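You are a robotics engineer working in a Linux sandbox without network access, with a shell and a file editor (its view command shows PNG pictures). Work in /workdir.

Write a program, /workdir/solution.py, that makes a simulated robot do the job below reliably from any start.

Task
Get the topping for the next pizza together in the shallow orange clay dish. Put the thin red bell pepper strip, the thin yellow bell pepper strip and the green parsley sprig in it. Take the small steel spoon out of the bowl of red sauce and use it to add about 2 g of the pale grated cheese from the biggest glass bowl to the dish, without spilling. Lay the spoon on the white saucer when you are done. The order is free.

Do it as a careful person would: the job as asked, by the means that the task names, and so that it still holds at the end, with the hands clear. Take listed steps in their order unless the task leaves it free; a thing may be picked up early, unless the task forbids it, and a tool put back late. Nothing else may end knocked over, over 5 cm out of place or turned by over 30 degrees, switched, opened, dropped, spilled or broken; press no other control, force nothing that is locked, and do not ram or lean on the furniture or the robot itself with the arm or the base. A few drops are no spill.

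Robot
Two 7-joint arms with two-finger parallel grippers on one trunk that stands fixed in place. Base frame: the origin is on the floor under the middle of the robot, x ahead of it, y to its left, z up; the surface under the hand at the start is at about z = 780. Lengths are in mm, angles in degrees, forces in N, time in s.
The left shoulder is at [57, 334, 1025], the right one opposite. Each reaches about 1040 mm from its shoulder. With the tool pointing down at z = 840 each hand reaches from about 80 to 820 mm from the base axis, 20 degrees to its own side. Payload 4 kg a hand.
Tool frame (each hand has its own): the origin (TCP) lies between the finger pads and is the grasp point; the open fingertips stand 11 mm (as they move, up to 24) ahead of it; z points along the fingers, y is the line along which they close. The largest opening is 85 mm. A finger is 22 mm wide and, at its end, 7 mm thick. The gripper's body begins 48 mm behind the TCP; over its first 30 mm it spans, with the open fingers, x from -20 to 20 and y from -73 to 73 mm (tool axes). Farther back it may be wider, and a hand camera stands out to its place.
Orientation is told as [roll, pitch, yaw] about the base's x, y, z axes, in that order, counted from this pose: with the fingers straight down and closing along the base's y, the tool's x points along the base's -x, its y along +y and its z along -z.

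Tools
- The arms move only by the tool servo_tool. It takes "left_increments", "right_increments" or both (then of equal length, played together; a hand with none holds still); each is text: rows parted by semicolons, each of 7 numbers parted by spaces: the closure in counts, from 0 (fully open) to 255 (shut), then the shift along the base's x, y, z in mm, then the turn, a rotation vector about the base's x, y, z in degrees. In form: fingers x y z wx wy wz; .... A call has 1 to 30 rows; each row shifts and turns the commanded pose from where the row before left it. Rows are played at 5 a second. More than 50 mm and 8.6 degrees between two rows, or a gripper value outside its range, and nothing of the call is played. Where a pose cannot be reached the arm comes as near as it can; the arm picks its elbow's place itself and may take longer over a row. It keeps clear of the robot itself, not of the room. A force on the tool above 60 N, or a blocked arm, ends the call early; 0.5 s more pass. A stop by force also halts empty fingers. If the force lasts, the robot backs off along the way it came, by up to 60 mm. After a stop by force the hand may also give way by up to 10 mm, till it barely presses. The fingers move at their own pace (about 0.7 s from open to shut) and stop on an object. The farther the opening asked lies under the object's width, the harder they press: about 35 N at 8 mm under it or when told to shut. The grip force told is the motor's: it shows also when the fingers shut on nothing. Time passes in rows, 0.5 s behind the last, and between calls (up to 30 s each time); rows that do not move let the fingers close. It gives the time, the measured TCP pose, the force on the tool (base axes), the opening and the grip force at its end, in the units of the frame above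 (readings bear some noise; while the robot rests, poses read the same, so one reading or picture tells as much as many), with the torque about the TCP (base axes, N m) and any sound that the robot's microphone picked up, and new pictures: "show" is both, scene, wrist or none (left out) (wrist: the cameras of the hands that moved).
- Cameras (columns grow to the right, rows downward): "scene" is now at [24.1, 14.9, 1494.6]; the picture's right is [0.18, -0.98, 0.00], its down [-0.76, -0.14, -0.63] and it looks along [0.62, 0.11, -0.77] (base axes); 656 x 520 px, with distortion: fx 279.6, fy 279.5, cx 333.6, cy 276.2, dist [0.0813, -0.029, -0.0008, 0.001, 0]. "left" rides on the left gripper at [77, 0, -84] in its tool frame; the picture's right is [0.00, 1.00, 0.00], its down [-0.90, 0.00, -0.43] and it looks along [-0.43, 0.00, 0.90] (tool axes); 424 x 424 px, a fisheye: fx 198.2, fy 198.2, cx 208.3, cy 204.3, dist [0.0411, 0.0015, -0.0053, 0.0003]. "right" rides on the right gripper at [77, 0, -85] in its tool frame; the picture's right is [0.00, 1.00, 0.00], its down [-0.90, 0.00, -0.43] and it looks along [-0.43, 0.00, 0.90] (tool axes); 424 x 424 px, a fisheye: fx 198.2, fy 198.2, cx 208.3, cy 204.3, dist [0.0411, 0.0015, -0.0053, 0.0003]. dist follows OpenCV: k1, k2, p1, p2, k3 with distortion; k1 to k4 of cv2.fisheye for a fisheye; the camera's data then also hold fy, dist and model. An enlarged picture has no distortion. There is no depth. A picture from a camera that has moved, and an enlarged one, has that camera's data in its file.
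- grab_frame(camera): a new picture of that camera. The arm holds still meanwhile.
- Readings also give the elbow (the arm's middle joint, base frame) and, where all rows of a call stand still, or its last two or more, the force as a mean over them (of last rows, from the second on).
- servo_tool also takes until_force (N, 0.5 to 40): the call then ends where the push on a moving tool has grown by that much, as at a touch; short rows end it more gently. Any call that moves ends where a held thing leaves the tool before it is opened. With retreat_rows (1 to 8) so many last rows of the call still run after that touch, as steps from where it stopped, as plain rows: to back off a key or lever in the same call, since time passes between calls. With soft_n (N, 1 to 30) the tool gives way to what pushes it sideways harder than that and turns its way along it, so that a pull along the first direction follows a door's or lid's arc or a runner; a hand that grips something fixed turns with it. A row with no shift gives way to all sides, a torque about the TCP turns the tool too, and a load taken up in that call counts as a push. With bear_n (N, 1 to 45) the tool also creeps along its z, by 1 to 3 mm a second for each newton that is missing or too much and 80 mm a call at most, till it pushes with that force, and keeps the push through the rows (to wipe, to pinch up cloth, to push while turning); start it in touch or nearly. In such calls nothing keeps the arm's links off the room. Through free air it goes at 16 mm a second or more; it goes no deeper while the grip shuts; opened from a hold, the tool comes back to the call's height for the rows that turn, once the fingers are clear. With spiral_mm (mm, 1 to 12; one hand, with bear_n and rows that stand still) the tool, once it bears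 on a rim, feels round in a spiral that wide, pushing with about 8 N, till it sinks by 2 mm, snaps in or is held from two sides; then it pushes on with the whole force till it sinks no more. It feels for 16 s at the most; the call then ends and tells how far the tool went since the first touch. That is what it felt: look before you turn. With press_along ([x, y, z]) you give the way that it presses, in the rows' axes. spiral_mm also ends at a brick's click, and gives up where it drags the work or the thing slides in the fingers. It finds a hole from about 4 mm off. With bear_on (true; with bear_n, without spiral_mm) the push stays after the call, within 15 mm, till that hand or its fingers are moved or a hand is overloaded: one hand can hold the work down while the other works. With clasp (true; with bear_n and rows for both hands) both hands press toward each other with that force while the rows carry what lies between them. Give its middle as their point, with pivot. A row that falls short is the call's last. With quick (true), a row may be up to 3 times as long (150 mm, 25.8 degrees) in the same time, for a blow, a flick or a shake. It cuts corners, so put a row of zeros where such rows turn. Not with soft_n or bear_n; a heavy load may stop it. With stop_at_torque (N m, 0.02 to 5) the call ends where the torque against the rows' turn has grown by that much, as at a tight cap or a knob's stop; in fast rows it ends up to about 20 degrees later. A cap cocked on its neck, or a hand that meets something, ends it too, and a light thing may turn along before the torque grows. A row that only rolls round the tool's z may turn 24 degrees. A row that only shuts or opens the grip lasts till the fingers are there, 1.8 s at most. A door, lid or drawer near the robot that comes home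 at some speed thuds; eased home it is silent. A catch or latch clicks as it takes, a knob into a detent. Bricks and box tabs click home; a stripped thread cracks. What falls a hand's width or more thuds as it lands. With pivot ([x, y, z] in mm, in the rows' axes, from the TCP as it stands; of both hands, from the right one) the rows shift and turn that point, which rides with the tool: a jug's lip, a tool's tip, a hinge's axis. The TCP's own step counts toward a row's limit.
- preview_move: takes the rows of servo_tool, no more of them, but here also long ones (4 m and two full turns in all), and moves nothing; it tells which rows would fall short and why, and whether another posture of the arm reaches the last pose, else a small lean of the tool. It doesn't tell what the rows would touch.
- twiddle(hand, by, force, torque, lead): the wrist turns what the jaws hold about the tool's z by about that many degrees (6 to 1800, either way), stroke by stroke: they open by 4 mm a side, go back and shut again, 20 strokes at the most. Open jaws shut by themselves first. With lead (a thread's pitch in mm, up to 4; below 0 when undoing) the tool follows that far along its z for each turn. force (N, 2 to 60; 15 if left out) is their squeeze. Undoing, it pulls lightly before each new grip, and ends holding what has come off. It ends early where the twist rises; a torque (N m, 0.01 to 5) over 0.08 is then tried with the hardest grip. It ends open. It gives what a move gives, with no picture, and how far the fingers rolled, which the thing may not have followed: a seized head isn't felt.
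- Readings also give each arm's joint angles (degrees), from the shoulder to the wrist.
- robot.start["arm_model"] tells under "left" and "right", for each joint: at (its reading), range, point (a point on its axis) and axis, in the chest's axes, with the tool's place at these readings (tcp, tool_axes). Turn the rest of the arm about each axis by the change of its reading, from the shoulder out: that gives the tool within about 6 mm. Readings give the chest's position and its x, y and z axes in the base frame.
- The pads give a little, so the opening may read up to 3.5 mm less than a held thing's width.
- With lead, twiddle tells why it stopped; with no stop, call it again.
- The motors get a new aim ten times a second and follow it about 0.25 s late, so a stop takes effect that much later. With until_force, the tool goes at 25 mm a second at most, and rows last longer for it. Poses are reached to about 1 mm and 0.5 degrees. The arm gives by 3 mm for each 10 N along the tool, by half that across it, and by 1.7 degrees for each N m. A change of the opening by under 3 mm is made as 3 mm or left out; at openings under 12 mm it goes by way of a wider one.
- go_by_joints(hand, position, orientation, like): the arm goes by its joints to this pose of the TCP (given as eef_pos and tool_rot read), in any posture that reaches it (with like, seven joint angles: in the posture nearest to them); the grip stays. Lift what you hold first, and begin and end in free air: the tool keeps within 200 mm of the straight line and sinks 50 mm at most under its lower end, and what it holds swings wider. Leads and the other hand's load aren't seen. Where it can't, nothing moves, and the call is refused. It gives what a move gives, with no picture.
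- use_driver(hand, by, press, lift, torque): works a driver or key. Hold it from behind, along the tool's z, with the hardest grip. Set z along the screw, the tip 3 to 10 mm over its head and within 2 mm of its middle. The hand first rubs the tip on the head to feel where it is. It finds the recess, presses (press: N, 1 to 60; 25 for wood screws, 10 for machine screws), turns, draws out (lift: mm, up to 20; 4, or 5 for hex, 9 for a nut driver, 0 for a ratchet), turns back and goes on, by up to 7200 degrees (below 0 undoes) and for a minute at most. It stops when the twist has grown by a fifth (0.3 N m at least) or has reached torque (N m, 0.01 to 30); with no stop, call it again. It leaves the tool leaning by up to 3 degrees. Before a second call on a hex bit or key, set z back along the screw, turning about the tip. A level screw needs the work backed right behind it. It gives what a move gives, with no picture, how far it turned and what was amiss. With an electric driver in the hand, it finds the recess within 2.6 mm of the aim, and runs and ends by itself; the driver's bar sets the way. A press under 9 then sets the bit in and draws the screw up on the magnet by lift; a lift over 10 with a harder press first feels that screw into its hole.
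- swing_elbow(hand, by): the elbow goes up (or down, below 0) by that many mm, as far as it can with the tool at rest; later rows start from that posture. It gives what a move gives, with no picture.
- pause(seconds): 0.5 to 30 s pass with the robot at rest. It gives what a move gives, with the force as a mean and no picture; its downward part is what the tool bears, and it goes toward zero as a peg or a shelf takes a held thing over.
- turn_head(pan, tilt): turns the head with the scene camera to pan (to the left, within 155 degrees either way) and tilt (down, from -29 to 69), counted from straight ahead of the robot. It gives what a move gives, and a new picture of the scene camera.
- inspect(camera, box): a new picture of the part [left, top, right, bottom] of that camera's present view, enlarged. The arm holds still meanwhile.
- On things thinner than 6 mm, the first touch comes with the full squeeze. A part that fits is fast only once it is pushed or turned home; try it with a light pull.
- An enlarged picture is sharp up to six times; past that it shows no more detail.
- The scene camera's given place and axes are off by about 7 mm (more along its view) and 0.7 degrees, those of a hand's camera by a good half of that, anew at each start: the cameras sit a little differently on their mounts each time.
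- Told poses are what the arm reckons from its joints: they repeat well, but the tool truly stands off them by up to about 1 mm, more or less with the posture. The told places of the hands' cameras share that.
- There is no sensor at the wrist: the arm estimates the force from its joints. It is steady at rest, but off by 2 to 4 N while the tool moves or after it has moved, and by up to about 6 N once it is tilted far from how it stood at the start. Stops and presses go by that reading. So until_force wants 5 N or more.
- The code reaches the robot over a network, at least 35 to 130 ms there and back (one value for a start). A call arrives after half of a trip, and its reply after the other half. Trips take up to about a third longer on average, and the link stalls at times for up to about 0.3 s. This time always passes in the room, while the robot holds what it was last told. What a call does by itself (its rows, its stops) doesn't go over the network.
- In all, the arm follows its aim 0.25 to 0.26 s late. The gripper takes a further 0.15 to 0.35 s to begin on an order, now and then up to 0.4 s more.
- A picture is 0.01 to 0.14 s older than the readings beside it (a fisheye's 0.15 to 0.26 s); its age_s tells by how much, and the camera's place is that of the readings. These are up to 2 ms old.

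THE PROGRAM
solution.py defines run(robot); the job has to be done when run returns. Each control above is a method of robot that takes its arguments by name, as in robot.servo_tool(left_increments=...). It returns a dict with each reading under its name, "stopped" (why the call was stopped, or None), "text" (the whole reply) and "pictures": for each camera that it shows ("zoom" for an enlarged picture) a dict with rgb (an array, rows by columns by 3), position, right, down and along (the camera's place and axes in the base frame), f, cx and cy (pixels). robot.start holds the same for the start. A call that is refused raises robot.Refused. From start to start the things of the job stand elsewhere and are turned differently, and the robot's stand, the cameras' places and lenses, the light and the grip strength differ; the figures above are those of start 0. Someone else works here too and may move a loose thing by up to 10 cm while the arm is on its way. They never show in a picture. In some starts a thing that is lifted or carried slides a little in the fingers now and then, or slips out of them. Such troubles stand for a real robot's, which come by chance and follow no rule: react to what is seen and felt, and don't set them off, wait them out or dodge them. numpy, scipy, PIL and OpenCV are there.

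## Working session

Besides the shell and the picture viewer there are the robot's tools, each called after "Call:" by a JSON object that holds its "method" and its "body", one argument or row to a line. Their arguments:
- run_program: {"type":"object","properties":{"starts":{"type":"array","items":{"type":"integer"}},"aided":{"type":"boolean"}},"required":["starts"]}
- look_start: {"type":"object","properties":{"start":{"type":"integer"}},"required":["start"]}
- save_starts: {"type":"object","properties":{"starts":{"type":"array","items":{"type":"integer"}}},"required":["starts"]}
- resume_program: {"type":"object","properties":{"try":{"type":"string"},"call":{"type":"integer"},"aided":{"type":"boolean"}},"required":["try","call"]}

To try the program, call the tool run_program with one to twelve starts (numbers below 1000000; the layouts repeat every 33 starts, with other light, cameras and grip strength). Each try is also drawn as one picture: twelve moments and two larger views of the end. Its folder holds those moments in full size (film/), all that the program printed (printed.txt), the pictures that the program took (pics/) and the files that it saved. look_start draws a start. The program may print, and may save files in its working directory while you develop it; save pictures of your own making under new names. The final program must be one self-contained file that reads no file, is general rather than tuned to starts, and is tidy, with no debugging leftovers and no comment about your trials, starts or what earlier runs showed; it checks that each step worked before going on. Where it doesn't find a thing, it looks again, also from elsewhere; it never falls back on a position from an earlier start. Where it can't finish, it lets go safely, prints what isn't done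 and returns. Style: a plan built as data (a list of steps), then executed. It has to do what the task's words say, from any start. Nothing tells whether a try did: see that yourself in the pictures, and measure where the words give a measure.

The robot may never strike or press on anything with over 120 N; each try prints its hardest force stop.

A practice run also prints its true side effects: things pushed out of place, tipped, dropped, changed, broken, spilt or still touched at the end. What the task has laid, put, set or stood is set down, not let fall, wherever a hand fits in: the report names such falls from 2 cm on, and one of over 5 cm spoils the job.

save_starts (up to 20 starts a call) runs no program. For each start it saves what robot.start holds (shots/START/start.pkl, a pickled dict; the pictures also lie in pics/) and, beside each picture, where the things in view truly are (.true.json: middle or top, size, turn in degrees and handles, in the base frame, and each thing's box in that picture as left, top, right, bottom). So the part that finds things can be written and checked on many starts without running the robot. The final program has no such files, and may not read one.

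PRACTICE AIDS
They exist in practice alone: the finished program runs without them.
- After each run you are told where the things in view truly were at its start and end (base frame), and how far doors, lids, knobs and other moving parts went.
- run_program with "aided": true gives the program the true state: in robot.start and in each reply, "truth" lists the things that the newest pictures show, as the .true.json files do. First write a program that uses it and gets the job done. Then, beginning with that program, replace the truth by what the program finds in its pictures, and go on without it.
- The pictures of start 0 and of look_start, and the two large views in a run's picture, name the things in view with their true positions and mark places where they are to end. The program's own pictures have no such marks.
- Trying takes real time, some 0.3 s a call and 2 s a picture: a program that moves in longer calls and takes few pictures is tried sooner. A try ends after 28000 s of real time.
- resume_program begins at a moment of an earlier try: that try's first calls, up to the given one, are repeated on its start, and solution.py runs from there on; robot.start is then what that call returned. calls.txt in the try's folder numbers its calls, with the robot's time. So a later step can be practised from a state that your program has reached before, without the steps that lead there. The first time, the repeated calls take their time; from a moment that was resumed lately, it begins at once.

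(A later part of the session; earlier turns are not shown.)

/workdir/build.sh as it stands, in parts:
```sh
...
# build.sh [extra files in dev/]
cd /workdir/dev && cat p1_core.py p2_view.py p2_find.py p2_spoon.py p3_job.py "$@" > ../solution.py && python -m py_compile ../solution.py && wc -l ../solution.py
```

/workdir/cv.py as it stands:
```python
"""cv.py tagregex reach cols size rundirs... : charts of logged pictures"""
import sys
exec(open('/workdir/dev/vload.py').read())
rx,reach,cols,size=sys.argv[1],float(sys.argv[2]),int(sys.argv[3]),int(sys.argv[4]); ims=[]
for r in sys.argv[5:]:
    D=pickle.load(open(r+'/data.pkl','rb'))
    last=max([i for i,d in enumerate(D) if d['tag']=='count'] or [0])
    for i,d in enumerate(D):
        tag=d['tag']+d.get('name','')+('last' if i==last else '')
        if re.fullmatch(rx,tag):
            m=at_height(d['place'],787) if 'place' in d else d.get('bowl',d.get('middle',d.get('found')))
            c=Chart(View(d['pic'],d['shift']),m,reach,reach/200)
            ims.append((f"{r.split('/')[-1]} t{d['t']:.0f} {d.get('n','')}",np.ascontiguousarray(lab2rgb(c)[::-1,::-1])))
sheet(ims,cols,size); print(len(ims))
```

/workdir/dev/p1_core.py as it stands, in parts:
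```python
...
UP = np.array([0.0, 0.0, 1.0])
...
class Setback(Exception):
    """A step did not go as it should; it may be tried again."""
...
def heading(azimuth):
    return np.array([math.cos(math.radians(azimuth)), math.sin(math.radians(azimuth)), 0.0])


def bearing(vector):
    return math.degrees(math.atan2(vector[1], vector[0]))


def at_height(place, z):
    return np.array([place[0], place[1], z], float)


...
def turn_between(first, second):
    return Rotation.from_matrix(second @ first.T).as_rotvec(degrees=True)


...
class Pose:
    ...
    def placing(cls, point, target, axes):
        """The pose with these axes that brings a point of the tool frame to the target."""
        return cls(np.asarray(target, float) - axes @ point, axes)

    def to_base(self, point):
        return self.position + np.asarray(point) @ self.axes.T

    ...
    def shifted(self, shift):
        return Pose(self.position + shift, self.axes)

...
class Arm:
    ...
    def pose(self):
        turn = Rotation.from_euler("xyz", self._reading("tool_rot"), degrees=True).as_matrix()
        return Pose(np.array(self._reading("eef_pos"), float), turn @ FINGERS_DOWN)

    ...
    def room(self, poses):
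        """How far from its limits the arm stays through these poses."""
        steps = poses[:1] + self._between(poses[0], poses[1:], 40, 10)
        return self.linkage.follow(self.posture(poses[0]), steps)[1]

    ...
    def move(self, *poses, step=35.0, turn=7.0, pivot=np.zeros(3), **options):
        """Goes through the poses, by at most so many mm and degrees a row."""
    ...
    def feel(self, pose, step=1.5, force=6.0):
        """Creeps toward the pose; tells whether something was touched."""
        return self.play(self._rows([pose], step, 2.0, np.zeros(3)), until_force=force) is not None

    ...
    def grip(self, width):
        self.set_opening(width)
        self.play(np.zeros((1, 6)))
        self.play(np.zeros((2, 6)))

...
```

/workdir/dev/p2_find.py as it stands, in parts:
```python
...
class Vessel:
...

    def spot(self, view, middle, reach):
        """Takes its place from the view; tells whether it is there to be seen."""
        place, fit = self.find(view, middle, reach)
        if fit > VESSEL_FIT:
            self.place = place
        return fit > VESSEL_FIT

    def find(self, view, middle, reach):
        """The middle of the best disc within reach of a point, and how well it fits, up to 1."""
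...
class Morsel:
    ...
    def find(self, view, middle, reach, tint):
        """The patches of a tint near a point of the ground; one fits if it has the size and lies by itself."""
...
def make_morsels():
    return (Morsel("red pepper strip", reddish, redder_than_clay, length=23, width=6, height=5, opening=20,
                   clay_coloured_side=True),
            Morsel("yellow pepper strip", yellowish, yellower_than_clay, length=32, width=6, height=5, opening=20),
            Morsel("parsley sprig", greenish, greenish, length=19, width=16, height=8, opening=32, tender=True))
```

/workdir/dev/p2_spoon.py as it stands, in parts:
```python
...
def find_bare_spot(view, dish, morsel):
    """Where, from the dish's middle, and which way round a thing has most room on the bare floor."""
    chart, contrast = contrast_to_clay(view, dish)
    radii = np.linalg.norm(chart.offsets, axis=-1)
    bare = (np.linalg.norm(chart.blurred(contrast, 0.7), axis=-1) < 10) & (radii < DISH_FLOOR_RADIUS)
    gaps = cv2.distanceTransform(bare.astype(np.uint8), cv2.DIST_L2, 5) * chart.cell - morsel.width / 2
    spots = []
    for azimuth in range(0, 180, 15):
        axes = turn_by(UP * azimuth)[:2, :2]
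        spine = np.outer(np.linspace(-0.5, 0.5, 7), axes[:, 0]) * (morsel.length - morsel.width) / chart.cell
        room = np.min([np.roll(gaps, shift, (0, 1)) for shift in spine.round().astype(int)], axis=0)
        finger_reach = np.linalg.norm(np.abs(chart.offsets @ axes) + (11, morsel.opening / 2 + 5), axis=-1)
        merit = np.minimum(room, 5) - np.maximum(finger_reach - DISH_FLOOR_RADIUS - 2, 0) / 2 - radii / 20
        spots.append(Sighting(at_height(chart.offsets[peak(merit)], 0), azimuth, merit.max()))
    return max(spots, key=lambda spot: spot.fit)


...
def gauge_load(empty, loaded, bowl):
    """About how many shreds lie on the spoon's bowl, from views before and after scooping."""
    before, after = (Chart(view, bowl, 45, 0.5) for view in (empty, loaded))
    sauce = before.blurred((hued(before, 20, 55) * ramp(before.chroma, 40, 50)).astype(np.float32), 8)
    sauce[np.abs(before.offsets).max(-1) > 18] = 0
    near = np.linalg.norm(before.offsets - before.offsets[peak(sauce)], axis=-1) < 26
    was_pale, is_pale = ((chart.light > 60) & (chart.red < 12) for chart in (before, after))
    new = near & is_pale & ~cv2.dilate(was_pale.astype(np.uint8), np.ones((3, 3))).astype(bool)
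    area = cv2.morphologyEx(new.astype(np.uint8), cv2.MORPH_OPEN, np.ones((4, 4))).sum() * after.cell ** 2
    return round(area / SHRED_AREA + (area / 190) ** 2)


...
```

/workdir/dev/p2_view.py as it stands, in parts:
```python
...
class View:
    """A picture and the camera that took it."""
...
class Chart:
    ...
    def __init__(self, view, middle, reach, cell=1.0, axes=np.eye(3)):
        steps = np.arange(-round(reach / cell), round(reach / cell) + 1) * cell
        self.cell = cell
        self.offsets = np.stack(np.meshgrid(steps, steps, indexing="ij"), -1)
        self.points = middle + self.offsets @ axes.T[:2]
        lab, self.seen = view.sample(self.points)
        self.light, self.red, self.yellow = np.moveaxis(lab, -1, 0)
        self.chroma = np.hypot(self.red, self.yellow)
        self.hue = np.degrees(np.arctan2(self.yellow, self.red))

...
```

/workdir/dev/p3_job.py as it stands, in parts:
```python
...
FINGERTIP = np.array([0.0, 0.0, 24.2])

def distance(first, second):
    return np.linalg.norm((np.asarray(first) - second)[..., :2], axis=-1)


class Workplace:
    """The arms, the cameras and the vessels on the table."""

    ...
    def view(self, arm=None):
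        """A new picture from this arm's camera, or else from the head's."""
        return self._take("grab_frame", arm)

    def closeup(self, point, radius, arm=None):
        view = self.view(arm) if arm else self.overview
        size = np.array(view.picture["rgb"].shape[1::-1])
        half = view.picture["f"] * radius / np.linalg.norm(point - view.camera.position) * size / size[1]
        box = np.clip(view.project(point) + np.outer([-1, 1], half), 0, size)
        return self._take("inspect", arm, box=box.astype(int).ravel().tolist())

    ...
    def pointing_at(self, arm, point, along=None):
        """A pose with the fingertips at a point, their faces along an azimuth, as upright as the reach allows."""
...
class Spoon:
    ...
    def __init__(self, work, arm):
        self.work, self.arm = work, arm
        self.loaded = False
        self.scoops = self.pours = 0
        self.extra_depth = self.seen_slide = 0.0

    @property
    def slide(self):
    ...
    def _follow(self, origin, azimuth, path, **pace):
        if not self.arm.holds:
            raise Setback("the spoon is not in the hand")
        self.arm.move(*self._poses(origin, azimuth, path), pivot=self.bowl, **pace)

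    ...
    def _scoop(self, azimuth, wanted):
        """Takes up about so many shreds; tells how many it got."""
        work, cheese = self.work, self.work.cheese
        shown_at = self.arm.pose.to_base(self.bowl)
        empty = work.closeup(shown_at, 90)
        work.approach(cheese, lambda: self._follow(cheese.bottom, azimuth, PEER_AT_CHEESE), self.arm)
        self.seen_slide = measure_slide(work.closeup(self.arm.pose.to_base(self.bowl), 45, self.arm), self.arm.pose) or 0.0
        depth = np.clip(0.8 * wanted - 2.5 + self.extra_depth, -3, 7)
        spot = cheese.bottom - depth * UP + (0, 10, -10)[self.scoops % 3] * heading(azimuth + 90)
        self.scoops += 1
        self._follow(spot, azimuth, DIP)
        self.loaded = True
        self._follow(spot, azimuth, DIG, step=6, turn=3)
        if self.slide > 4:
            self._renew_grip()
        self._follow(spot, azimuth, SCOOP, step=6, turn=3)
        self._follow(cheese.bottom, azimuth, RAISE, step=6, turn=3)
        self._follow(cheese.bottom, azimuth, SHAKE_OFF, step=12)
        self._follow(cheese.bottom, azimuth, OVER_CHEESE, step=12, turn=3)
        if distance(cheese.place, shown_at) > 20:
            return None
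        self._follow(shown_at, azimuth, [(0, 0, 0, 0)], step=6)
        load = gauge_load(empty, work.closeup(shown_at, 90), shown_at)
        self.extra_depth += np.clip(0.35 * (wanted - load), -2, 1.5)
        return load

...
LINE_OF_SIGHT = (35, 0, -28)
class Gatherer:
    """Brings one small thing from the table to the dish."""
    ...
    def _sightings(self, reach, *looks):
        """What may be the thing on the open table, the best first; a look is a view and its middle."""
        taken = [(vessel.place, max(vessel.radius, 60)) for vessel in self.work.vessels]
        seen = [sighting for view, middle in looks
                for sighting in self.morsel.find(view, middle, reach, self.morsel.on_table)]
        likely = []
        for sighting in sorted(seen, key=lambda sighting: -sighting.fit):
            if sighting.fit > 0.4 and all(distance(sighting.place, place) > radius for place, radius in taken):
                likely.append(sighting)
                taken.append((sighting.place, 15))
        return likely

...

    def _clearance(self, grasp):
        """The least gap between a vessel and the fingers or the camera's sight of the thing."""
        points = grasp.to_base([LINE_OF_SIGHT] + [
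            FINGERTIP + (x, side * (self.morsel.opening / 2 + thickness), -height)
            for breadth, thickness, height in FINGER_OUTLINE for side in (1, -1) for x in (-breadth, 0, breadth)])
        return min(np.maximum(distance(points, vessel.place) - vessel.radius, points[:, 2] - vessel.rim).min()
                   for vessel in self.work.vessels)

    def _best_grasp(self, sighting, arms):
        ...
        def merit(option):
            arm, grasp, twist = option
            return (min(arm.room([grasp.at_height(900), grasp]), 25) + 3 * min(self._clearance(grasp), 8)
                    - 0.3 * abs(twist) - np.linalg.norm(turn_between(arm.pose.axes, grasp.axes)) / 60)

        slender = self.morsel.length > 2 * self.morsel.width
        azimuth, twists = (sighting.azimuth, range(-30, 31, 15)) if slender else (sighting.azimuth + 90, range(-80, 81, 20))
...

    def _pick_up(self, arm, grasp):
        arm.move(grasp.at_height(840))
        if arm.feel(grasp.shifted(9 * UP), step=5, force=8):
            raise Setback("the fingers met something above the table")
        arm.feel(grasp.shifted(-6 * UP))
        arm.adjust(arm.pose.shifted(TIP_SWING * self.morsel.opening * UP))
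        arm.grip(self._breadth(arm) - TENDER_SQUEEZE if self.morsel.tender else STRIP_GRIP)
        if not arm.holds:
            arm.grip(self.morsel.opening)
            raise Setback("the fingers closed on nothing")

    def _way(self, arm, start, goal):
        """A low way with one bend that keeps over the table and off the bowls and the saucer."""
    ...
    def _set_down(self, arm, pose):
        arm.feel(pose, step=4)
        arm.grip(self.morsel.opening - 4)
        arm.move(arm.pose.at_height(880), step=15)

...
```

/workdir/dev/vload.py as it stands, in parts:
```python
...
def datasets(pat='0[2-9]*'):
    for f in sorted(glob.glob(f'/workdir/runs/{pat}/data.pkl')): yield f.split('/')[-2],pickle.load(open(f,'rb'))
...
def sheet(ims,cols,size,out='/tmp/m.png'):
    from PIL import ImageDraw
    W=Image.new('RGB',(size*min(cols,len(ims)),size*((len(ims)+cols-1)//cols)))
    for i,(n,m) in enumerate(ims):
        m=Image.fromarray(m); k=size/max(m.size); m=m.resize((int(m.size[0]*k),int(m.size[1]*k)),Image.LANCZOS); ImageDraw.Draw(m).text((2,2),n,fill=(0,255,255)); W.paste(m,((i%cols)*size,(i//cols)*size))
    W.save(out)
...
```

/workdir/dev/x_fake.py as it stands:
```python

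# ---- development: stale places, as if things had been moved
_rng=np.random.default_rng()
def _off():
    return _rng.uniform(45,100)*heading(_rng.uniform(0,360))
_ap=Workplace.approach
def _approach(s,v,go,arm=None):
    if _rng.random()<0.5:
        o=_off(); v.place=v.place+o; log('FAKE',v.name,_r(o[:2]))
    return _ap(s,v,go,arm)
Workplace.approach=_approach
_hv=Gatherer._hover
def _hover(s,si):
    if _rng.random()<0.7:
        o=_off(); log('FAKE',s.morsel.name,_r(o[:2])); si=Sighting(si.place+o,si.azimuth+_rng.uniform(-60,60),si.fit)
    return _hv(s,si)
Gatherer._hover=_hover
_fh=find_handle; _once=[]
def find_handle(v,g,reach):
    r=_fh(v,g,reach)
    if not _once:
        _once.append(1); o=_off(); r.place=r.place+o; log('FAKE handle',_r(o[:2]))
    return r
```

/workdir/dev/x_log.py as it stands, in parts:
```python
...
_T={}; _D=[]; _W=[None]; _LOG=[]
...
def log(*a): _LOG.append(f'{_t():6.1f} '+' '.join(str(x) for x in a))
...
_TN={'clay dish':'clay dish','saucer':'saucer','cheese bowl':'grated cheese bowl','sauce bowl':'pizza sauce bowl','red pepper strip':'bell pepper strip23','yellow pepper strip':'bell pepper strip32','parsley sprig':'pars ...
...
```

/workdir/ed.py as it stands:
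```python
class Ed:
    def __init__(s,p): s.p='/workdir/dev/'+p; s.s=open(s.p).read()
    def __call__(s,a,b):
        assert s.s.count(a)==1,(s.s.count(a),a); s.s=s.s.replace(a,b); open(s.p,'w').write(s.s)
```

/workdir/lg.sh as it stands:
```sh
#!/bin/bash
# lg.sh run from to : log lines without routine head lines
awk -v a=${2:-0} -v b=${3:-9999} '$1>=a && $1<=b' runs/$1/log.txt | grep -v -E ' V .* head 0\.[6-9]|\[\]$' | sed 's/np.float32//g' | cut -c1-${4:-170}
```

Call:
{"method": "run_program", "body": {
  "starts": [66,67,68,69,70,71],
  "aided": true
}}

```text
start 66: the program ran to its end; ended at 365 s after 282 calls; force stops 0; side effects: none; picture: runs/049_start66/film.png
truly, at the start (base frame, mm): bell pepper strip middle [384.0, 206.0, 782.0], turned -28.0 degrees; clay dish middle [590.0, -140.0, 793.0], turned -90.0 degrees; bell pepper strip middle [486.0, -59.0, 782.0], turned 100.0 degrees; parsley sprig middle [398.0, -5.0, 784.0], turned -61.0 degrees; small spoon middle [518.0, -324.0, 806.0], turned 126.0 degrees; grated cheese bowl middle [511.0, 73.0, 807.0], turned -55.0 degrees; saucer top [506.0, 334.0, 784.0], turned 150.0 degrees; pizza sauce bowl middle [530.0, -340.0, 799.0], turned 90.0 degrees; diced tomato bowl middle [721.0, -228.0, 799.0], turned -90.0 degrees; sweetcorn bowl middle [705.0, -306.0, 799.0], turned -90.0 degrees; saucer middle [506.0, 334.0, 788.0], turned 150.0 degrees; chilli flake bowl middle [773.0, 18.0, 795.0], turned -90.0 degrees; olive bowl middle [828.0, -255.0, 803.0], turned -90.0 degrees; pizza seasoning bowl middle [830.0, -85.0, 795.0], turned -90.0 degrees; oregano bowl middle [835.0, -23.0, 795.0], turned -90.0 degrees
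truly, at the end (base frame, mm): bell pepper strip middle [615.0, -150.0, 787.0], turned -119.0 degrees; clay dish middle [590.0, -140.0, 793.0], turned -90.0 degrees; bell pepper strip middle [574.0, -133.0, 787.0], turned -15.0 degrees; parsley sprig middle [607.0, -110.0, 788.0], turned -170.0 degrees; small spoon middle [494.0, 342.0, 790.0], turned 148.0 degrees; grated cheese bowl middle [511.0, 73.0, 807.0], turned -55.0 degrees; saucer top [506.0, 334.0, 784.0], turned 150.0 degrees; pizza sauce bowl middle [531.0, -341.0, 799.0], turned 90.0 degrees; saucer middle [506.0, 334.0, 788.0], turned 150.0 degrees; bread slice middle [776.0, -476.0, 813.0]; sweetcorn bowl middle [705.0, -306.0, 799.0], turned -90.0 degrees
Setback in 'take the spoon out of the sauce': the spoon's handle is not to be seen
The topping is in the dish and the spoon on the saucer.
time 364.7 counts [0, 2, 6, 13, 18] loads [2, 4, 6, 5]

start 67: the program ran to its end; ended at 590 s after 446 calls; force stops 0; side effects: none; picture: runs/049_start67/film.png
truly, at the start (base frame, mm): bell pepper strip middle [427.0, 167.0, 782.0], turned -55.0 degrees; clay dish middle [590.0, -90.0, 793.0], turned -90.0 degrees; parsley sprig middle [375.0, -378.0, 784.0], turned 85.0 degrees; small spoon middle [518.0, -274.0, 806.0], turned 126.0 degrees; grated cheese bowl middle [543.0, 85.0, 807.0], turned 29.0 degrees; saucer top [593.0, 351.0, 784.0], turned -158.0 degrees; pizza sauce bowl middle [530.0, -290.0, 799.0], turned 90.0 degrees; saucer middle [593.0, 351.0, 788.0], turned -158.0 degrees; chilli flake bowl middle [773.0, 68.0, 795.0], turned -90.0 degrees; sweetcorn bowl middle [705.0, -256.0, 799.0], turned -90.0 degrees; diced tomato bowl middle [721.0, -178.0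, 799.0], turned -90.0 degrees; oregano bowl middle [835.0, 27.0, 795.0], turned -90.0 degrees; pizza seasoning bowl middle [830.0, -35.0, 795.0], turned -90.0 degrees; bread slice middle [776.0, -426.0, 813.0]; pan support middle [853.0, 416.0, 883.0], turned -90.0 degrees; bread slice middle [794.0, -408.0, 800.0]
truly, at the end (base frame, mm): bell pepper strip middle [586.0, -82.0, 787.0], turned -105.0 degrees; clay dish middle [590.0, -90.0, 793.0], turned -90.0 degrees; bell pepper strip middle [602.0, -202.0, 782.0], turned 151.0 degrees; parsley sprig middle [574.0, -68.0, 788.0], turned -42.0 degrees; small spoon middle [580.0, 358.0, 791.0], turned 159.0 degrees; grated cheese bowl middle [543.0, 85.0, 807.0], turned 29.0 degrees; saucer top [593.0, 351.0, 784.0], turned -158.0 degrees; saucer middle [593.0, 351.0, 788.0], turned -158.0 degrees; pizza sauce bowl middle [530.0, -290.0, 799.0], turned 89.0 degrees; bread slice middle [776.0, -426.0, 813.0]
Setback in 'take the spoon out of the sauce': the spoon's handle is not to be seen
Setback in 'put the red pepper strip in the dish': it is not to be seen
Setback in 'put the red pepper strip in the dish': it is not to be seen
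Setback in 'put the red pepper strip in the dish': it is not to be seen
Setback in 'put the red pepper strip in the dish': it is not to be seen
Setback in 'put the red pepper strip in the dish': it is not to be seen
Setback in 'put the red pepper strip in the dish': it is not to be seen
Setback in 'put the red pepper strip in the dish': it is not to be seen
Not done: put the red pepper strip in the dish
time 589.7 counts [0, 10, 12, 20] loads [10, 4, 4]

start 68: the program ran to its end; ended at 346 s after 276 calls; force stops 0; side effects: none; picture: runs/049_start68/film.png
truly, at the start (base frame, mm): bell pepper strip middle [546.0, 175.0, 782.0], turned -69.0 degrees; clay dish middle [576.0, -133.0, 793.0], turned 1.0 degrees; bell pepper strip middle [368.0, -265.0, 782.0], turned 72.0 degrees; parsley sprig middle [390.0, -73.0, 784.0], turned 133.0 degrees; small spoon middle [518.0, -324.0, 806.0], turned 126.0 degrees; grated cheese bowl middle [604.0, 85.0, 807.0], turned -84.0 degrees; saucer top [548.0, 376.0, 784.0], turned 111.0 degrees; pizza sauce bowl middle [530.0, -340.0, 799.0], turned 90.0 degrees; saucer middle [548.0, 376.0, 788.0], turned 111.0 degrees
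truly, at the end (base frame, mm): bell pepper strip middle [591.0, -122.0, 787.0], turned 169.0 degrees; clay dish middle [576.0, -133.0, 793.0], turned 1.0 degrees; bell pepper strip middle [577.0, -132.0, 787.0], turned 179.0 degrees; parsley sprig middle [560.0, -151.0, 788.0], turned 54.0 degrees; small spoon middle [536.0, 379.0, 790.0], turned 161.0 degrees; grated cheese bowl middle [604.0, 85.0, 807.0], turned -84.0 degrees; saucer top [548.0, 376.0, 784.0], turned 111.0 degrees; saucer middle [548.0, 376.0, 788.0], turned 111.0 degrees; pizza sauce bowl middle [530.0, -340.0, 799.0], turned 89.0 degrees; bread slice middle [776.0, -476.0, 813.0]; sweetcorn bowl middle [705.0, -306.0, 799.0], turned -90.0 degrees
Setback in 'take the spoon out of the sauce': the spoon's handle is not to be seen
Setback in 'put the yellow pepper strip in the dish': the left arm was stopped in row 11 (left hand): the held thing left the tool; the commanded pose is now the measured one
The topping is in the dish and the spoon on the saucer.
time 345.6 counts [0, 3, 9, 17] loads [3, 5, 6]

start 69: the program ran to its end; ended at 370 s after 276 calls; force stops 0; side effects: none; picture: runs/049_start69/film.png
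truly, at the start (base frame, mm): bell pepper strip middle [384.0, -79.0, 782.0], turned -46.0 degrees; clay dish middle [540.0, -140.0, 793.0], turned -90.0 degrees; bell pepper strip middle [390.0, -300.0, 782.0], turned -91.0 degrees; parsley sprig middle [409.0, -398.0, 784.0], turned 177.0 degrees; small spoon middle [468.0, -324.0, 806.0], turned 126.0 degrees; grated cheese bowl middle [462.0, 107.0, 807.0], turned -136.0 degrees; saucer top [502.0, 292.0, 784.0], turned -155.0 degrees; pizza sauce bowl middle [480.0, -340.0, 799.0], turned 90.0 degrees; sweetcorn bowl middle [655.0, -306.0, 799.0], turned -90.0 degrees; diced tomato bowl middle [671.0, -228.0, 799.0], turned -90.0 degrees; saucer middle [502.0, 292.0, 788.0], turned -155.0 degrees; chilli flake bowl middle [723.0, 18.0, 795.0], turned -90.0 degrees; bread slice middle [726.0, -476.0, 813.0]; bread slice middle [744.0, -458.0, 800.0]; serving board middle [764.0, -444.0, 788.0], turned -61.0 degrees; olive bowl middle [778.0, -255.0, 803.0], turned -90.0 degrees
truly, at the end (base frame, mm): bell pepper strip middle [531.0, -164.0, 787.0], turned 165.0 degrees; clay dish middle [540.0, -140.0, 793.0], turned -90.0 degrees; bell pepper strip middle [545.0, -144.0, 787.0], turned -119.0 degrees; parsley sprig middle [552.0, -123.0, 788.0], turned -126.0 degrees; small spoon middle [497.0, 306.0, 790.0], turned 133.0 degrees; grated cheese bowl middle [462.0, 107.0, 807.0], turned -136.0 degrees; saucer top [502.0, 292.0, 784.0], turned -155.0 degrees; pizza sauce bowl middle [482.0, -340.0, 799.0], turned 90.0 degrees; saucer middle [502.0, 292.0, 788.0], turned -155.0 degrees; bread slice middle [726.0, -476.0, 813.0]; sweetcorn bowl middle [655.0, -306.0, 799.0], turned -90.0 degrees; bread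 slice middle [744.0, -458.0, 800.0]; serving board middle [764.0, -444.0, 788.0], turned -61.0 degrees; pan support middle [803.0, 366.0, 883.0], turned -90.0 degrees
Setback in 'take the spoon out of the sauce': the spoon's handle is not to be seen
Setback in 'take the spoon out of the sauce': the left arm was stopped in row 7 (left hand): the held thing left the tool; the commanded pose is now the measured one
The topping is in the dish and the spoon on the saucer.
time 369.5 counts [0, 5, 17] loads [5, 11]

start 70: the program ran to its end; ended at 417 s after 307 calls; force stops 0; side effects: none; picture: runs/049_start70/film.png
truly, at the start (base frame, mm): clay dish middle [640.0, -140.0, 793.0], turned -90.0 degrees; bell pepper strip middle [440.0, -44.0, 782.0], turned 68.0 degrees; parsley sprig middle [513.0, -439.0, 784.0], turned 106.0 degrees; small spoon middle [568.0, -324.0, 806.0], turned 126.0 degrees; grated cheese bowl middle [579.0, 46.0, 807.0], turned -93.0 degrees; saucer top [535.0, 317.0, 784.0], turned -4.0 degrees; pizza sauce bowl middle [580.0, -340.0, 799.0], turned 90.0 degrees; sweetcorn bowl middle [755.0, -306.0, 799.0], turned -90.0 degrees; diced tomato bowl middle [771.0, -228.0, 799.0], turned -90.0 degrees; saucer middle [535.0, 317.0, 788.0], turned -4.0 degrees
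truly, at the end (base frame, mm): bell pepper strip middle [661.0, -121.0, 787.0], turned 142.0 degrees; clay dish middle [640.0, -140.0, 793.0], turned -90.0 degrees; bell pepper strip middle [651.0, -126.0, 787.0], turned 134.0 degrees; parsley sprig middle [656.0, -160.0, 789.0], turned -56.0 degrees; small spoon middle [521.0, 330.0, 792.0], turned 152.0 degrees; grated cheese bowl middle [578.0, 45.0, 807.0], turned -93.0 degrees; saucer top [535.0, 317.0, 784.0], turned -4.0 degrees; pizza sauce bowl middle [584.0, -344.0, 799.0], turned 101.0 degrees; saucer middle [535.0, 317.0, 788.0], turned -4.0 degrees
Setback in 'take the spoon out of the sauce': the spoon's handle is not to be seen
The topping is in the dish and the spoon on the saucer.
time 416.8 counts [0, 2, 8, 8, 12, 13, 15] loads [2, 6, 0, 5, 1, 3]

start 71: the program ran to its end; ended at 323 s after 253 calls; force stops 0; side effects: none; picture: runs/049_start71/film.png
truly, at the start (base frame, mm): bell pepper strip middle [535.0, 193.0, 782.0], turned 24.0 degrees; clay dish middle [528.0, -110.0, 793.0], turned -91.0 degrees; bell pepper strip middle [363.0, -85.0, 782.0], turned 178.0 degrees; parsley sprig middle [320.0, -266.0, 784.0], turned -150.0 degrees; small spoon middle [468.0, -274.0, 806.0], turned 126.0 degrees; grated cheese bowl middle [546.0, 86.0, 807.0], turned 39.0 degrees; saucer top [408.0, 289.0, 784.0], turned 77.0 degrees; pizza sauce bowl middle [480.0, -290.0, 799.0], turned 90.0 degrees; saucer middle [408.0, 289.0, 788.0], turned 77.0 degrees; sweetcorn bowl middle [655.0, -256.0, 799.0], turned -90.0 degrees; chilli flake bowl middle [723.0, 68.0, 795.0], turned -90.0 degrees; diced tomato bowl middle [671.0, -178.0, 799.0], turned -90.0 degrees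; oregano bowl middle [785.0, 27.0, 795.0], turned -90.0 degrees; olive bowl middle [778.0, -205.0, 803.0], turned -90.0 degrees; bread slice middle [726.0, -426.0, 813.0]; pizza seasoning bowl middle [780.0, -35.0, 795.0], turned -90.0 degrees
truly, at the end (base frame, mm): bell pepper strip middle [519.0, -132.0, 787.0], turned 105.0 degrees; clay dish middle [528.0, -110.0, 793.0], turned -91.0 degrees; bell pepper strip middle [522.0, -102.0, 787.0], turned 31.0 degrees; parsley sprig middle [514.0, -86.0, 788.0], turned 64.0 degrees; small spoon middle [399.0, 301.0, 790.0], turned 128.0 degrees; grated cheese bowl middle [546.0, 86.0, 807.0], turned 39.0 degrees; saucer top [408.0, 289.0, 784.0], turned 77.0 degrees; pizza sauce bowl middle [480.0, -290.0, 799.0], turned 90.0 degrees; saucer middle [408.0, 289.0, 788.0], turned 77.0 degrees; bread slice middle [726.0, -426.0, 813.0]; bread slice middle [744.0, -408.0, 800.0]; serving board middle [764.0, -394.0, 788.0], turned -61.0 degrees; pan support middle [803.0, 416.0, 883.0], turned -90.0 degrees; sweetcorn bowl middle [655.0, -256.0, 799.0], turned -90.0 degrees; frying pan middle [864.0, 476.0, 929.0], turned 46.0 degrees
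Setback in 'take the spoon out of the sauce': the spoon's handle is not to be seen
Setback in 'put the yellow pepper strip in the dish': the fingers closed on nothing
The topping is in the dish and the spoon on the saucer.
time 322.8 counts [0, 12, 14] loads [11, 2]
```

```bash
cd /workdir && echo 67; ./lg.sh 049_start67 85 235 150 | grep -v "V .* head" | head -50; echo 70; ./lg.sh 049_start70 50 105 150; echo 71; grep -n "closed on nothing" -B12 -A12 runs/049_start71/log.txt | grep -v "V .* head" | cut -c1-170
```

```text
67
  94.9 LOAD 10
  94.9 FAKE clay dish [-36.0, -50.1]
 110.0 COUNT 10
 110.0 SCOOP az -65 wanted 6 depth 1.6
 112.4 V cheese bowl hand 0.89 err [0.0, -2.0] at [543.0, 83.0]
 112.4 SLIDE -1.0 w 2.9 true [0.1, 0.8, 0.3]
 124.7 LOAD 4
 124.7 FAKE clay dish [74.3, -2.6]
 140.7 COUNT 12
 140.7 SCOOP az -65 wanted 4 depth 0.7
 143.1 V cheese bowl hand 0.88 err [-1.0, -2.0] at [542.0, 83.0]
 143.1 SLIDE -1.0 w 2.9 true [0.5, 0.8, 0.5]
 155.5 LOAD 4
 169.8 COUNT 20
 169.8 == lay the spoon on the saucer
 172.5 V saucer hand 0.85 err [-1.0, 4.0] at [592.0, 355.0]
 179.0 grip left 14.0 -> 13.9 0.1 z 823.1
 189.7 JOINTS left [-59.  19. -42.  88.  13.  78. 135.] [-60.  19. -43.  89.  13.  78. 135.]
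 189.7 SPOON SHOWS True
 189.7 == put the red pepper strip in the dish
 190.9 SPOT [-4.0, 2.6] abs [586.0, -87.4] 90 4.8
 190.9 M red pepper strip head [(0.7, [523.5, 43.3], 157, [-78.5, 245.3]), (0.29, [601.7, -201.2], 152, [-0.3, 0.8])]
 190.9 M red pepper strip head [(0.29, [601.7, -201.1], 152, [-0.3, 0.9])]
 194.2 M red pepper strip hand [(0.72, [567.4, 126.9], 146, [-34.6, 328.9])]
 210.3 M red pepper strip hand [(0.61, [607.8, -203.3], 137, [5.8, -1.3])]
 210.3 FAKE red pepper strip [-52.5, 42.2]
 210.3 G right az 37 room 48 clear -22
 213.9 M red pepper strip hand [(0.25, [603.1, -201.5], 152, [1.1, 0.5])]
 231.3 JOINTS right [-58.  19. -42.  88.  13.  78. 135.] [-60.  19. -43.  89.  13.  78. 135.]
 231.3 SETBACK it is not to be seen
 233.7 SPOT [-4.0, 2.6] abs [586.0, -87.4] 90 4.8
 233.7 M red pepper strip head [(0.75, [523.4, 43.2], 155, [-78.6, 245.2]), (0.29, [601.8, -201.2], 152, [-0.2, 0.8])]
 233.7 M red pepper strip head [(0.29, [601.6, -201.1], 152, [-0.4, 0.9])]
70
  55.6 H hand 0.05 -62 err [-42.1, -25.0, 0.1] at [501.8, -265.1, 830.0]
  55.6 SETBACK the spoon's handle is not to be seen
  64.2 H head 0.8 -54 err [2.5, -1.6, 0.1] at [543.9, -293.5, 830.0]
  70.6 H hand 0.85 -54 err [0.1, -0.0, 0.1] at [543.8, -290.7, 830.0]
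  73.3 H hand 0.89 -56 err [0.6, -0.3, 0.1] at [543.7, -291.2, 830.0]
  77.6 MOVED pizza sauce bowl [580.0, -340.0, 799.0] [584.0, -344.0, 799.0]
  78.6 grip left 0.0 -> 3.3 24.9 z 838.7
  81.5 == add about 2 g of cheese to the dish
  85.4 COUNT 0
  85.4 SCOOP az -65 wanted 8 depth 3.9
  88.2 V cheese bowl hand 0.84 err [0.0, 1.0] at [579.0, 47.0]
  88.2 SLIDE 2.5 w 3.3 true [-3.9, 3.5, -0.3]
 102.0 LOAD 2
71
104- 204.0 M yellow pepper strip head [(0.98, [534.1, 194.0], -156, [-0.9, 1.0])]
105- 204.0 M yellow pepper strip head []
106- 204.0 FAKE yellow pepper strip [64.7, 14.3]
107- 204.0 G left az -100 room 54 clear 41
108- 209.1 M yellow pepper strip hand [(0.99, [534.6, 192.2], -157, [-0.4, -0.8])]
109- 209.1 G left az -127 room 49 clear 9
110- 211.1 M yellow pepper strip hand [(0.99, [535.7, 191.9], -153, [0.7, -1.1])]
111- 211.1 G left az -123 room 49 clear 11
112- 212.4 M yellow pepper strip hand [(1.0, [535.8, 192.4], -153, [0.8, -0.6])]
113- 217.1 stopped: stopped in row 7 (left hand): the force on the tool changed by as much as was asked; the commanded pose now lies on the row's line, as far along as th
114- 220.1 grip left 3.5 -> 4.1 0.0 z 809.2
115- 222.3 grip left 20.0 -> 20.1 0.0 z 809.2
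116: 222.3 SETBACK the fingers closed on nothing
126- 230.1 SPOT [-8.6, -20.5] abs [520.4, -132.5] 105 3.9
127- 230.1 M yellow pepper strip head [(0.98, [533.6, 194.1], -156, [-1.4, 1.1])]
128- 230.1 M yellow pepper strip head [(0.98, [533.5, 194.1], -155, [-1.5, 1.1])]
```

```bash
cd /workdir && python cv.py "count.*|load" 60 4 330 runs/049_start67
```

```text
7
```

View /tmp/m.png

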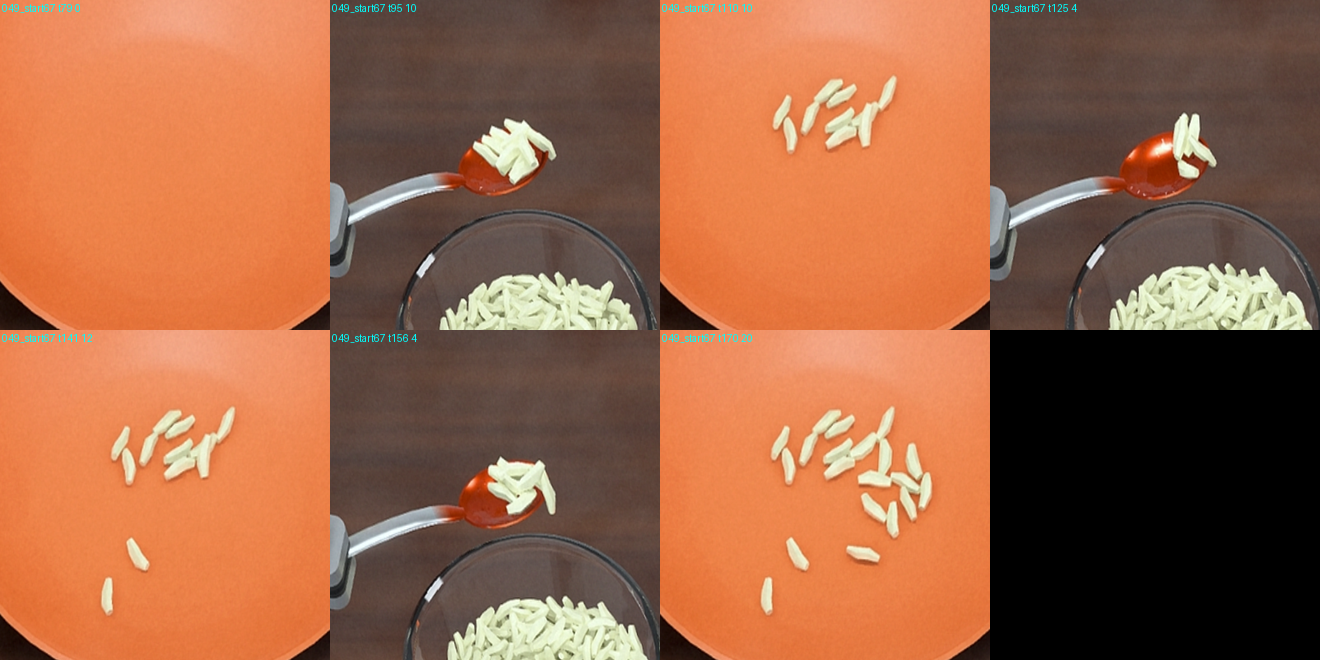

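```bash
cd /workdir && cat > /tmp/g.py <<'E'
exec(open('/workdir/dev/vload.py').read())
rows=[]
for r,D in datasets('04[2389]*'):
    first=None; o=[]
    for i,d in enumerate(D):
        if d['tag']=='empty':
            first=first or d; l=D[i+1]
            before=[x for x in D[:i] if x['tag']=='count'][-1]['n']; after=[x for x in D[i:] if x['tag']=='count'][0]['n']
            b=gauge_load(View(first['pic'],first['shift']),View(l['pic'],l['shift']),first['bowl'])
            if after>before: rows.append((after-before,l['n'],b))
            if b!=l['n']: print(r,after-before,l['n'],b,end=' | ')
rows=np.array(rows); print(len(rows))
for k in (1,2): print(np.unique(rows[:,0]-rows[:,k],return_counts=True))
E
python /tmp/g.py; awk '$2>=60 && $2<=83' runs/049_start70/calls.txt;  awk '$2>=50 && $2<=70' runs/043_start37/calls.txt; python - <<'E'
exec(open('/workdir/dev/vload.py').read())
ims=[]
for r in ('049_start70','043_start37'):
    D=pickle.load(open(f'/workdir/runs/{r}/data.pkl','rb'))
    for d in [d for d in D if d['tag']=='handle'][-2:]: ims.append((r+str(d['t']),d['pic']['rgb'])); print(d['shift'],d['pic']['position'])
sheet(ims,4,390)
E
grep CAM runs/049_start70/log.txt
```

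```text
042_start12 4 5 7 | 042_start12 4 5 7 | 042_start12 2 3 5 | 042_start14 3 4 5 | 042_start14 3 1 4 | 042_start15 8 7 9 | 042_start16 10 10 11 | 042_start18 4 5 6 | 042_start18 0 10 11 | 042_start18 4 5 7 | 042_start19 3 5 6 | 042_start19 5 6 9 | 042_start4 4 4 5 | 043_start33 7 5 6 | 043_start34 0 1 2 | 043_start34 2 2 6 | 043_start34 3 1 4 | 043_start35 5 5 6 | 043_start36 7 7 8 | 043_start36 3 3 5 | 043_start36 2 3 5 | 043_start37 8 7 8 | 043_start37 2 2 3 | 043_start38 9 6 11 | 043_start39 7 7 8 | 043_start40 -1 0 1 | 043_start40 6 5 7 | 043_start41 8 10 11 | 043_start41 3 2 4 | 043_start43 6 3 6 | 043_start44 8 6 8 | 043_start45 5 5 6 | 048_start33 8 6 9 | 048_start42 9 10 11 | 048_start42 3 3 4 | 048_start43 5 3 5 | 048_start46 5 6 7 | 048_start46 6 4 7 | 048_start47 9 8 9 | 048_start48 7 6 7 | 048_start49 5 5 6 | 048_start50 7 7 8 | 048_start51 10 9 10 | 048_start52 11 10 11 | 049_start66 7 6 8 | 049_start66 5 5 8 | 049_start67 2 4 5 | 049_start67 8 4 9 | 049_start68 6 5 6 | 049_start68 8 6 10 | 049_start70 4 5 4 | 049_start70 1 1 2 | 049_start71 2 2 3 | 99
(array([-3, -2, -1,  0,  1,  2,  3,  4]), array([ 3,  9, 23, 34, 19,  8,  2,  1]))
(array([-4, -3, -2, -1,  0,  1]), array([ 2, 12, 13, 33, 29, 10]))
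45 63.0 s servo_tool
46 64.2 s turn_head
47 64.3 s grab_frame
48 64.6 s grab_frame
49 64.7 s inspect
50 70.6 s servo_tool
51 70.8 s grab_frame
52 70.9 s inspect
53 73.3 s servo_tool
54 73.5 s grab_frame
55 73.6 s inspect
56 74.7 s servo_tool
57 76.3 s servo_tool
58 77.6 s servo_tool
59 78.6 s servo_tool
60 81.5 s servo_tool
27 51.0 s servo_tool
28 53.0 s servo_tool
29 57.2 s servo_tool
30 57.3 s grab_frame
31 58.5 s turn_head
32 58.6 s grab_frame
33 58.9 s grab_frame
34 59.1 s inspect
35 65.6 s servo_tool
36 65.8 s grab_frame
37 65.9 s inspect
38 67.6 s servo_tool
39 67.8 s grab_frame
40 67.9 s inspect
41 69.1 s servo_tool
[-1.09671116 -2.98419325  1.76102217] [ 617.6 -171.1  996.9]
[-1.09377641 -2.98510732  1.76129816] [ 617.8 -214.2  950.3]
[-3.67732468  1.72225257  2.99078858] [ 618.7 -171.7  996.4]
[-3.67496188  1.66998071  3.02316171] [ 617.4 -212.7  950.9]
  18.6 CAM [1.4, -1.7, 8.1]
  35.9 CAM [0.3, 3.5, 0.9]
```

View /tmp/m.png

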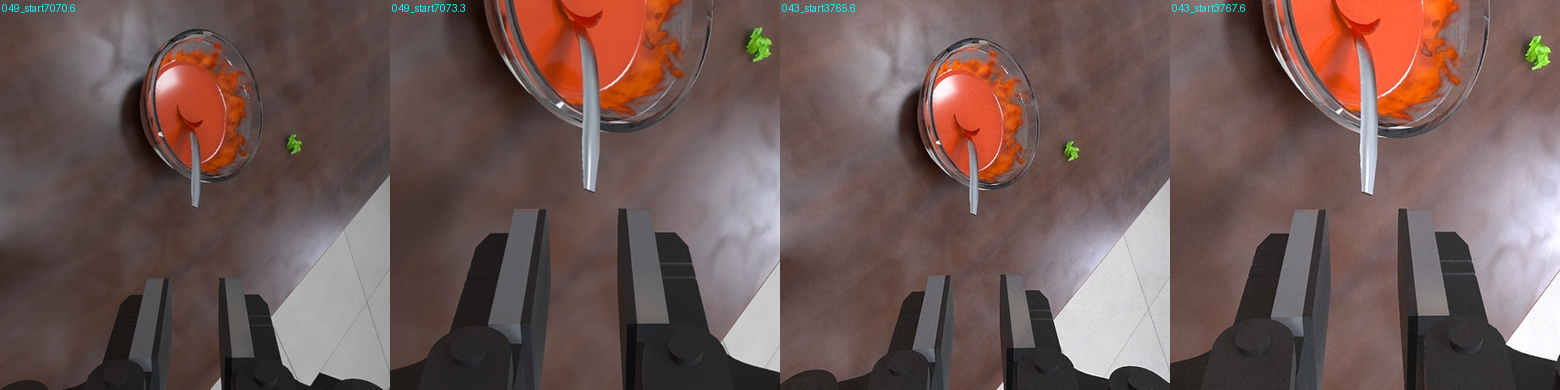

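```bash
cd /workdir; python - <<'E'
import re,glob,math
for f in sorted(glob.glob('runs/02[67]*/log.txt')+glob.glob('runs/04[2389]*/log.txt')):
    L=open(f).read().splitlines()
    dish=None; way=None
    for i,l in enumerate(L):
        m=re.search(r'V clay dish head .* at \[([-\d.]+), ([-\d.]+)\]',l)
        if m: dish=(float(m[1]),float(m[2]))
        if ' WAY ' in l: way=eval(l.split('WAY')[1])
        if 'SETBACK' in l and 'left the tool' in l and way:
            for k in L[i:]:
                m=re.search(r' M (\w+) .*\[\((?:np.float32)?\(?([\d.]+)\)?, \[([-\d.]+), ([-\d.]+)\]',k)
                if m and float(m[2])>.4:
                    p=(float(m[3]),float(m[4])); print(f[5:16],m[1],'start r',round(math.dist(way[0][:2],dish)),'landed r',round(math.dist(p,dish)),'went',round(math.dist(p,way[0][:2]))); break
E
```

```text
026_start2/ yellow start r 310 landed r 48 went 264
026_start9/ red start r 116 landed r 434 went 540
026_start9/ yellow start r 422 landed r 38 went 387
043_start33 yellow start r 405 landed r 316 went 95
043_start34 parsley start r 360 landed r 390 went 67
043_start37 red start r 223 landed r 191 went 187
043_start38 yellow start r 302 landed r 28 went 286
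043_start44 yellow start r 149 landed r 119 went 32
043_start45 red start r 185 landed r 31 went 157
048_start33 yellow start r 405 landed r 339 went 87
048_start48 parsley start r 332 landed r 37 went 299
049_start68 yellow start r 309 landed r 187 went 133
```

```bash
cd /workdir && python - <<'E'
from ed import Ed
e=Ed('p2_find.py')
e('''    def spot(self, view, middle, reach):''','''    def hides(self, view, points):
        """Which points of the table lie behind the vessel's mouth in this view."""
        eye = view.camera.position
        at_rim = eye + (points - eye) * (eye[2] - self.rim) / (eye[2] - points[..., 2:])
        return distance(at_rim, self.place) < self.radius + 3

    def spot(self, view, middle, reach):''')
e('length=23, width=6, height=5, opening=20,','length=23, width=6, height=5, opening=24,')
e('length=32, width=6, height=5, opening=20)','length=32, width=6, height=5, opening=24)')
e=Ed('p1_core.py')
e('''def at_height(place, z):''','''def distance(first, second):
    """As seen from above."""
    return np.linalg.norm((np.asarray(first) - second)[..., :2], axis=-1)


def at_height(place, z):''')
e=Ed('p2_view.py')
e('        self.cell = cell\n','        self.view, self.cell = view, cell\n')
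e=Ed('p2_spoon.py')
e('(11, morsel.opening / 2 + 5)','(11, morsel.width / 2 + 12)')
e('''    """About how many shreds lie on the spoon's bowl, from views before and after scooping."""''','''    """About how many shreds lie on the spoon's bowl, from views of it clean and after scooping."""''')
e=Ed('p3_job.py')
e('''def distance(first, second):
    return np.linalg.norm((np.asarray(first) - second)[..., :2], axis=-1)


''','')
e('''        self.extra_depth = self.seen_slide = 0.0
''','''        self.extra_depth = self.seen_slide = 0.0
        self.shown_at = self.clean_view = None
''')
e('''        shown_at = self.arm.pose.to_base(self.bowl)
        empty = work.closeup(shown_at, 90)
''','''        if self.clean_view is None or distance(cheese.place, self.shown_at) > 20:
            self.shown_at = self.arm.pose.to_base(self.bowl)
            self.clean_view = work.closeup(self.shown_at, 90)
''')
e('''        if distance(cheese.place, shown_at) > 20:
            return None
        self._follow(shown_at, azimuth, [(0, 0, 0, 0)], step=6)
        load = gauge_load(empty, work.closeup(shown_at, 90), shown_at)
''','''        if distance(cheese.place, self.shown_at) > 20:
            return None
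        self._follow(self.shown_at, azimuth, [(0, 0, 0, 0)], step=6)
        load = gauge_load(self.clean_view, work.closeup(self.shown_at, 90), self.shown_at)
''')
e('''        taken = [(vessel.place, max(vessel.radius, 60)) for vessel in self.work.vessels]
        seen = [sighting for view, middle in looks
                for sighting in self.morsel.find(view, middle, reach, self.morsel.on_table)]
''','''        def tint(chart):
            return self.morsel.on_table(chart) * ~self.work.dish.hides(chart.view, chart.points)

        taken = [(vessel.place, max(vessel.radius - 8, 58)) for vessel in self.work.vessels]
        seen = [sighting for view, middle in looks for sighting in self.morsel.find(view, middle, reach, tint)]
''')
e('''    def _clearance(self, grasp):
        """The least gap between a vessel and the fingers or the camera's sight of the thing."""
        points = grasp.to_base([LINE_OF_SIGHT] + [
            FINGERTIP + (x, side * (self.morsel.opening / 2 + thickness), -height)
            for breadth, thickness, height in FINGER_OUTLINE for side in (1, -1) for x in (-breadth, 0, breadth)])
''','''    def _clearance(self, grasp, *more_points):
        """The least gap between a vessel and the open fingers, or more points of the tool frame."""
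        points = grasp.to_base([*more_points] + [
            FINGERTIP + (x, side * (self.morsel.opening / 2 + thickness), -height)
            for breadth, thickness, height in FINGER_OUTLINE for side in (1, -1) for x in (-breadth, 0, breadth)])
''')
e('''            return (min(arm.room([grasp.at_height(900), grasp]), 25) + 3 * min(self._clearance(grasp), 8)
                    - 0.3 * abs(twist) - np.linalg.norm(turn_between(arm.pose.axes, grasp.axes)) / 60)
''','''            return (min(arm.room([grasp.at_height(900), grasp]), 25)
                    + 2 * min(self._clearance(grasp), 8) + min(self._clearance(grasp, LINE_OF_SIGHT), 8)
                    - 0.3 * abs(twist) - np.linalg.norm(turn_between(arm.pose.axes, grasp.axes)) / 60)
''')
e('''    def _pick_up(self, arm, grasp):
        arm.move(grasp.at_height(840))
        if arm.feel(grasp.shifted(9 * UP), step=5, force=8):
            raise Setback("the fingers met something above the table")
        arm.feel(grasp.shifted(-6 * UP))
''','''    def _come_down(self, arm, grasp):
        """Brings the fingertips just over the thing; a vessel in their way is eased aside."""
        nearest = min(self.work.vessels, key=lambda vessel: distance(grasp.position, vessel.place) - vessel.radius)
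        away = heading(bearing(grasp.position - nearest.place))
        detour = next((shift for shift in range(0, 36, 3) if self._clearance(grasp.shifted(shift * away)) > 2), 36)
        low = grasp.shifted(10 * UP)
        arm.move(low.shifted(detour * away).at_height(840))
        if arm.feel(low.shifted(detour * away), step=5, force=8):
            raise Setback("the fingers met something above the table")
        if detour:
            arm.feel(low.shifted(-9 * away), step=3, force=12)
            arm.move(low, step=3)

    def _pick_up(self, arm, grasp):
        self._come_down(arm, grasp)
        arm.feel(grasp.shifted(-6 * UP))
''')
e('        arm.grip(self.morsel.opening - 4)\n','        arm.grip(arm.width + 10)\n')
open('dev/x_drop.py','w').write('''
# ---- development: lets each thing fall once near the dish's rim
_rng=np.random.default_rng(); _dropped=set(); _cr=Gatherer._carry
def _carry(s,arm,spot):
    if s.morsel.name in _dropped: return _cr(s,arm,spot)
    _dropped.add(s.morsel.name); d=s.work.dish.place; R=_rng.uniform(*DROP)
    start=arm.pose.to_base(FINGERTIP); _,bend,_=s._way(arm,start,d)
    goal=at_height(d+R*heading(bearing(bend-d) if distance(bend,d)>100 else bearing(start-d)),823)
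    start,bend,goal=s._way(arm,start,goal)
    arm.move(Pose.placing(FINGERTIP,start,arm.pose.axes),step=10)
    arm.move(s.work.pointing_at(arm,bend),s.work.pointing_at(arm,goal,_rng.uniform(0,180)),step=25,pivot=FINGERTIP)
    arm.grip(arm.width+10); arm.move(arm.pose.at_height(880)); s.work.view(arm); t=_T.get(_TN[s.morsel.name])
    print('drop',s.morsel.name[:3],round(R),'->',t and (round(distance(t['centre'],d)),t['centre'][2],t['tilt'],round((t['yaw']-bearing(np.array(t['centre'])-d))%180)))
    raise Setback('drop')
Gatherer._carry=_carry
_mp=make_plan
def make_plan(work,spoon):
    P=_mp(work,spoon); return P[:3]+P[6:]
_cd=Gatherer._come_down
def _come(s,arm,g):
    log('CLEAR',round(s._clearance(g),1)); _cd(s,arm,g)
Gatherer._come_down=_come
''')
E
echo "DROP=(84,98)" > dev/x_par.py; ./build.sh x_log.py x_par.py x_drop.py
```

```text
1221 ../solution.py
```

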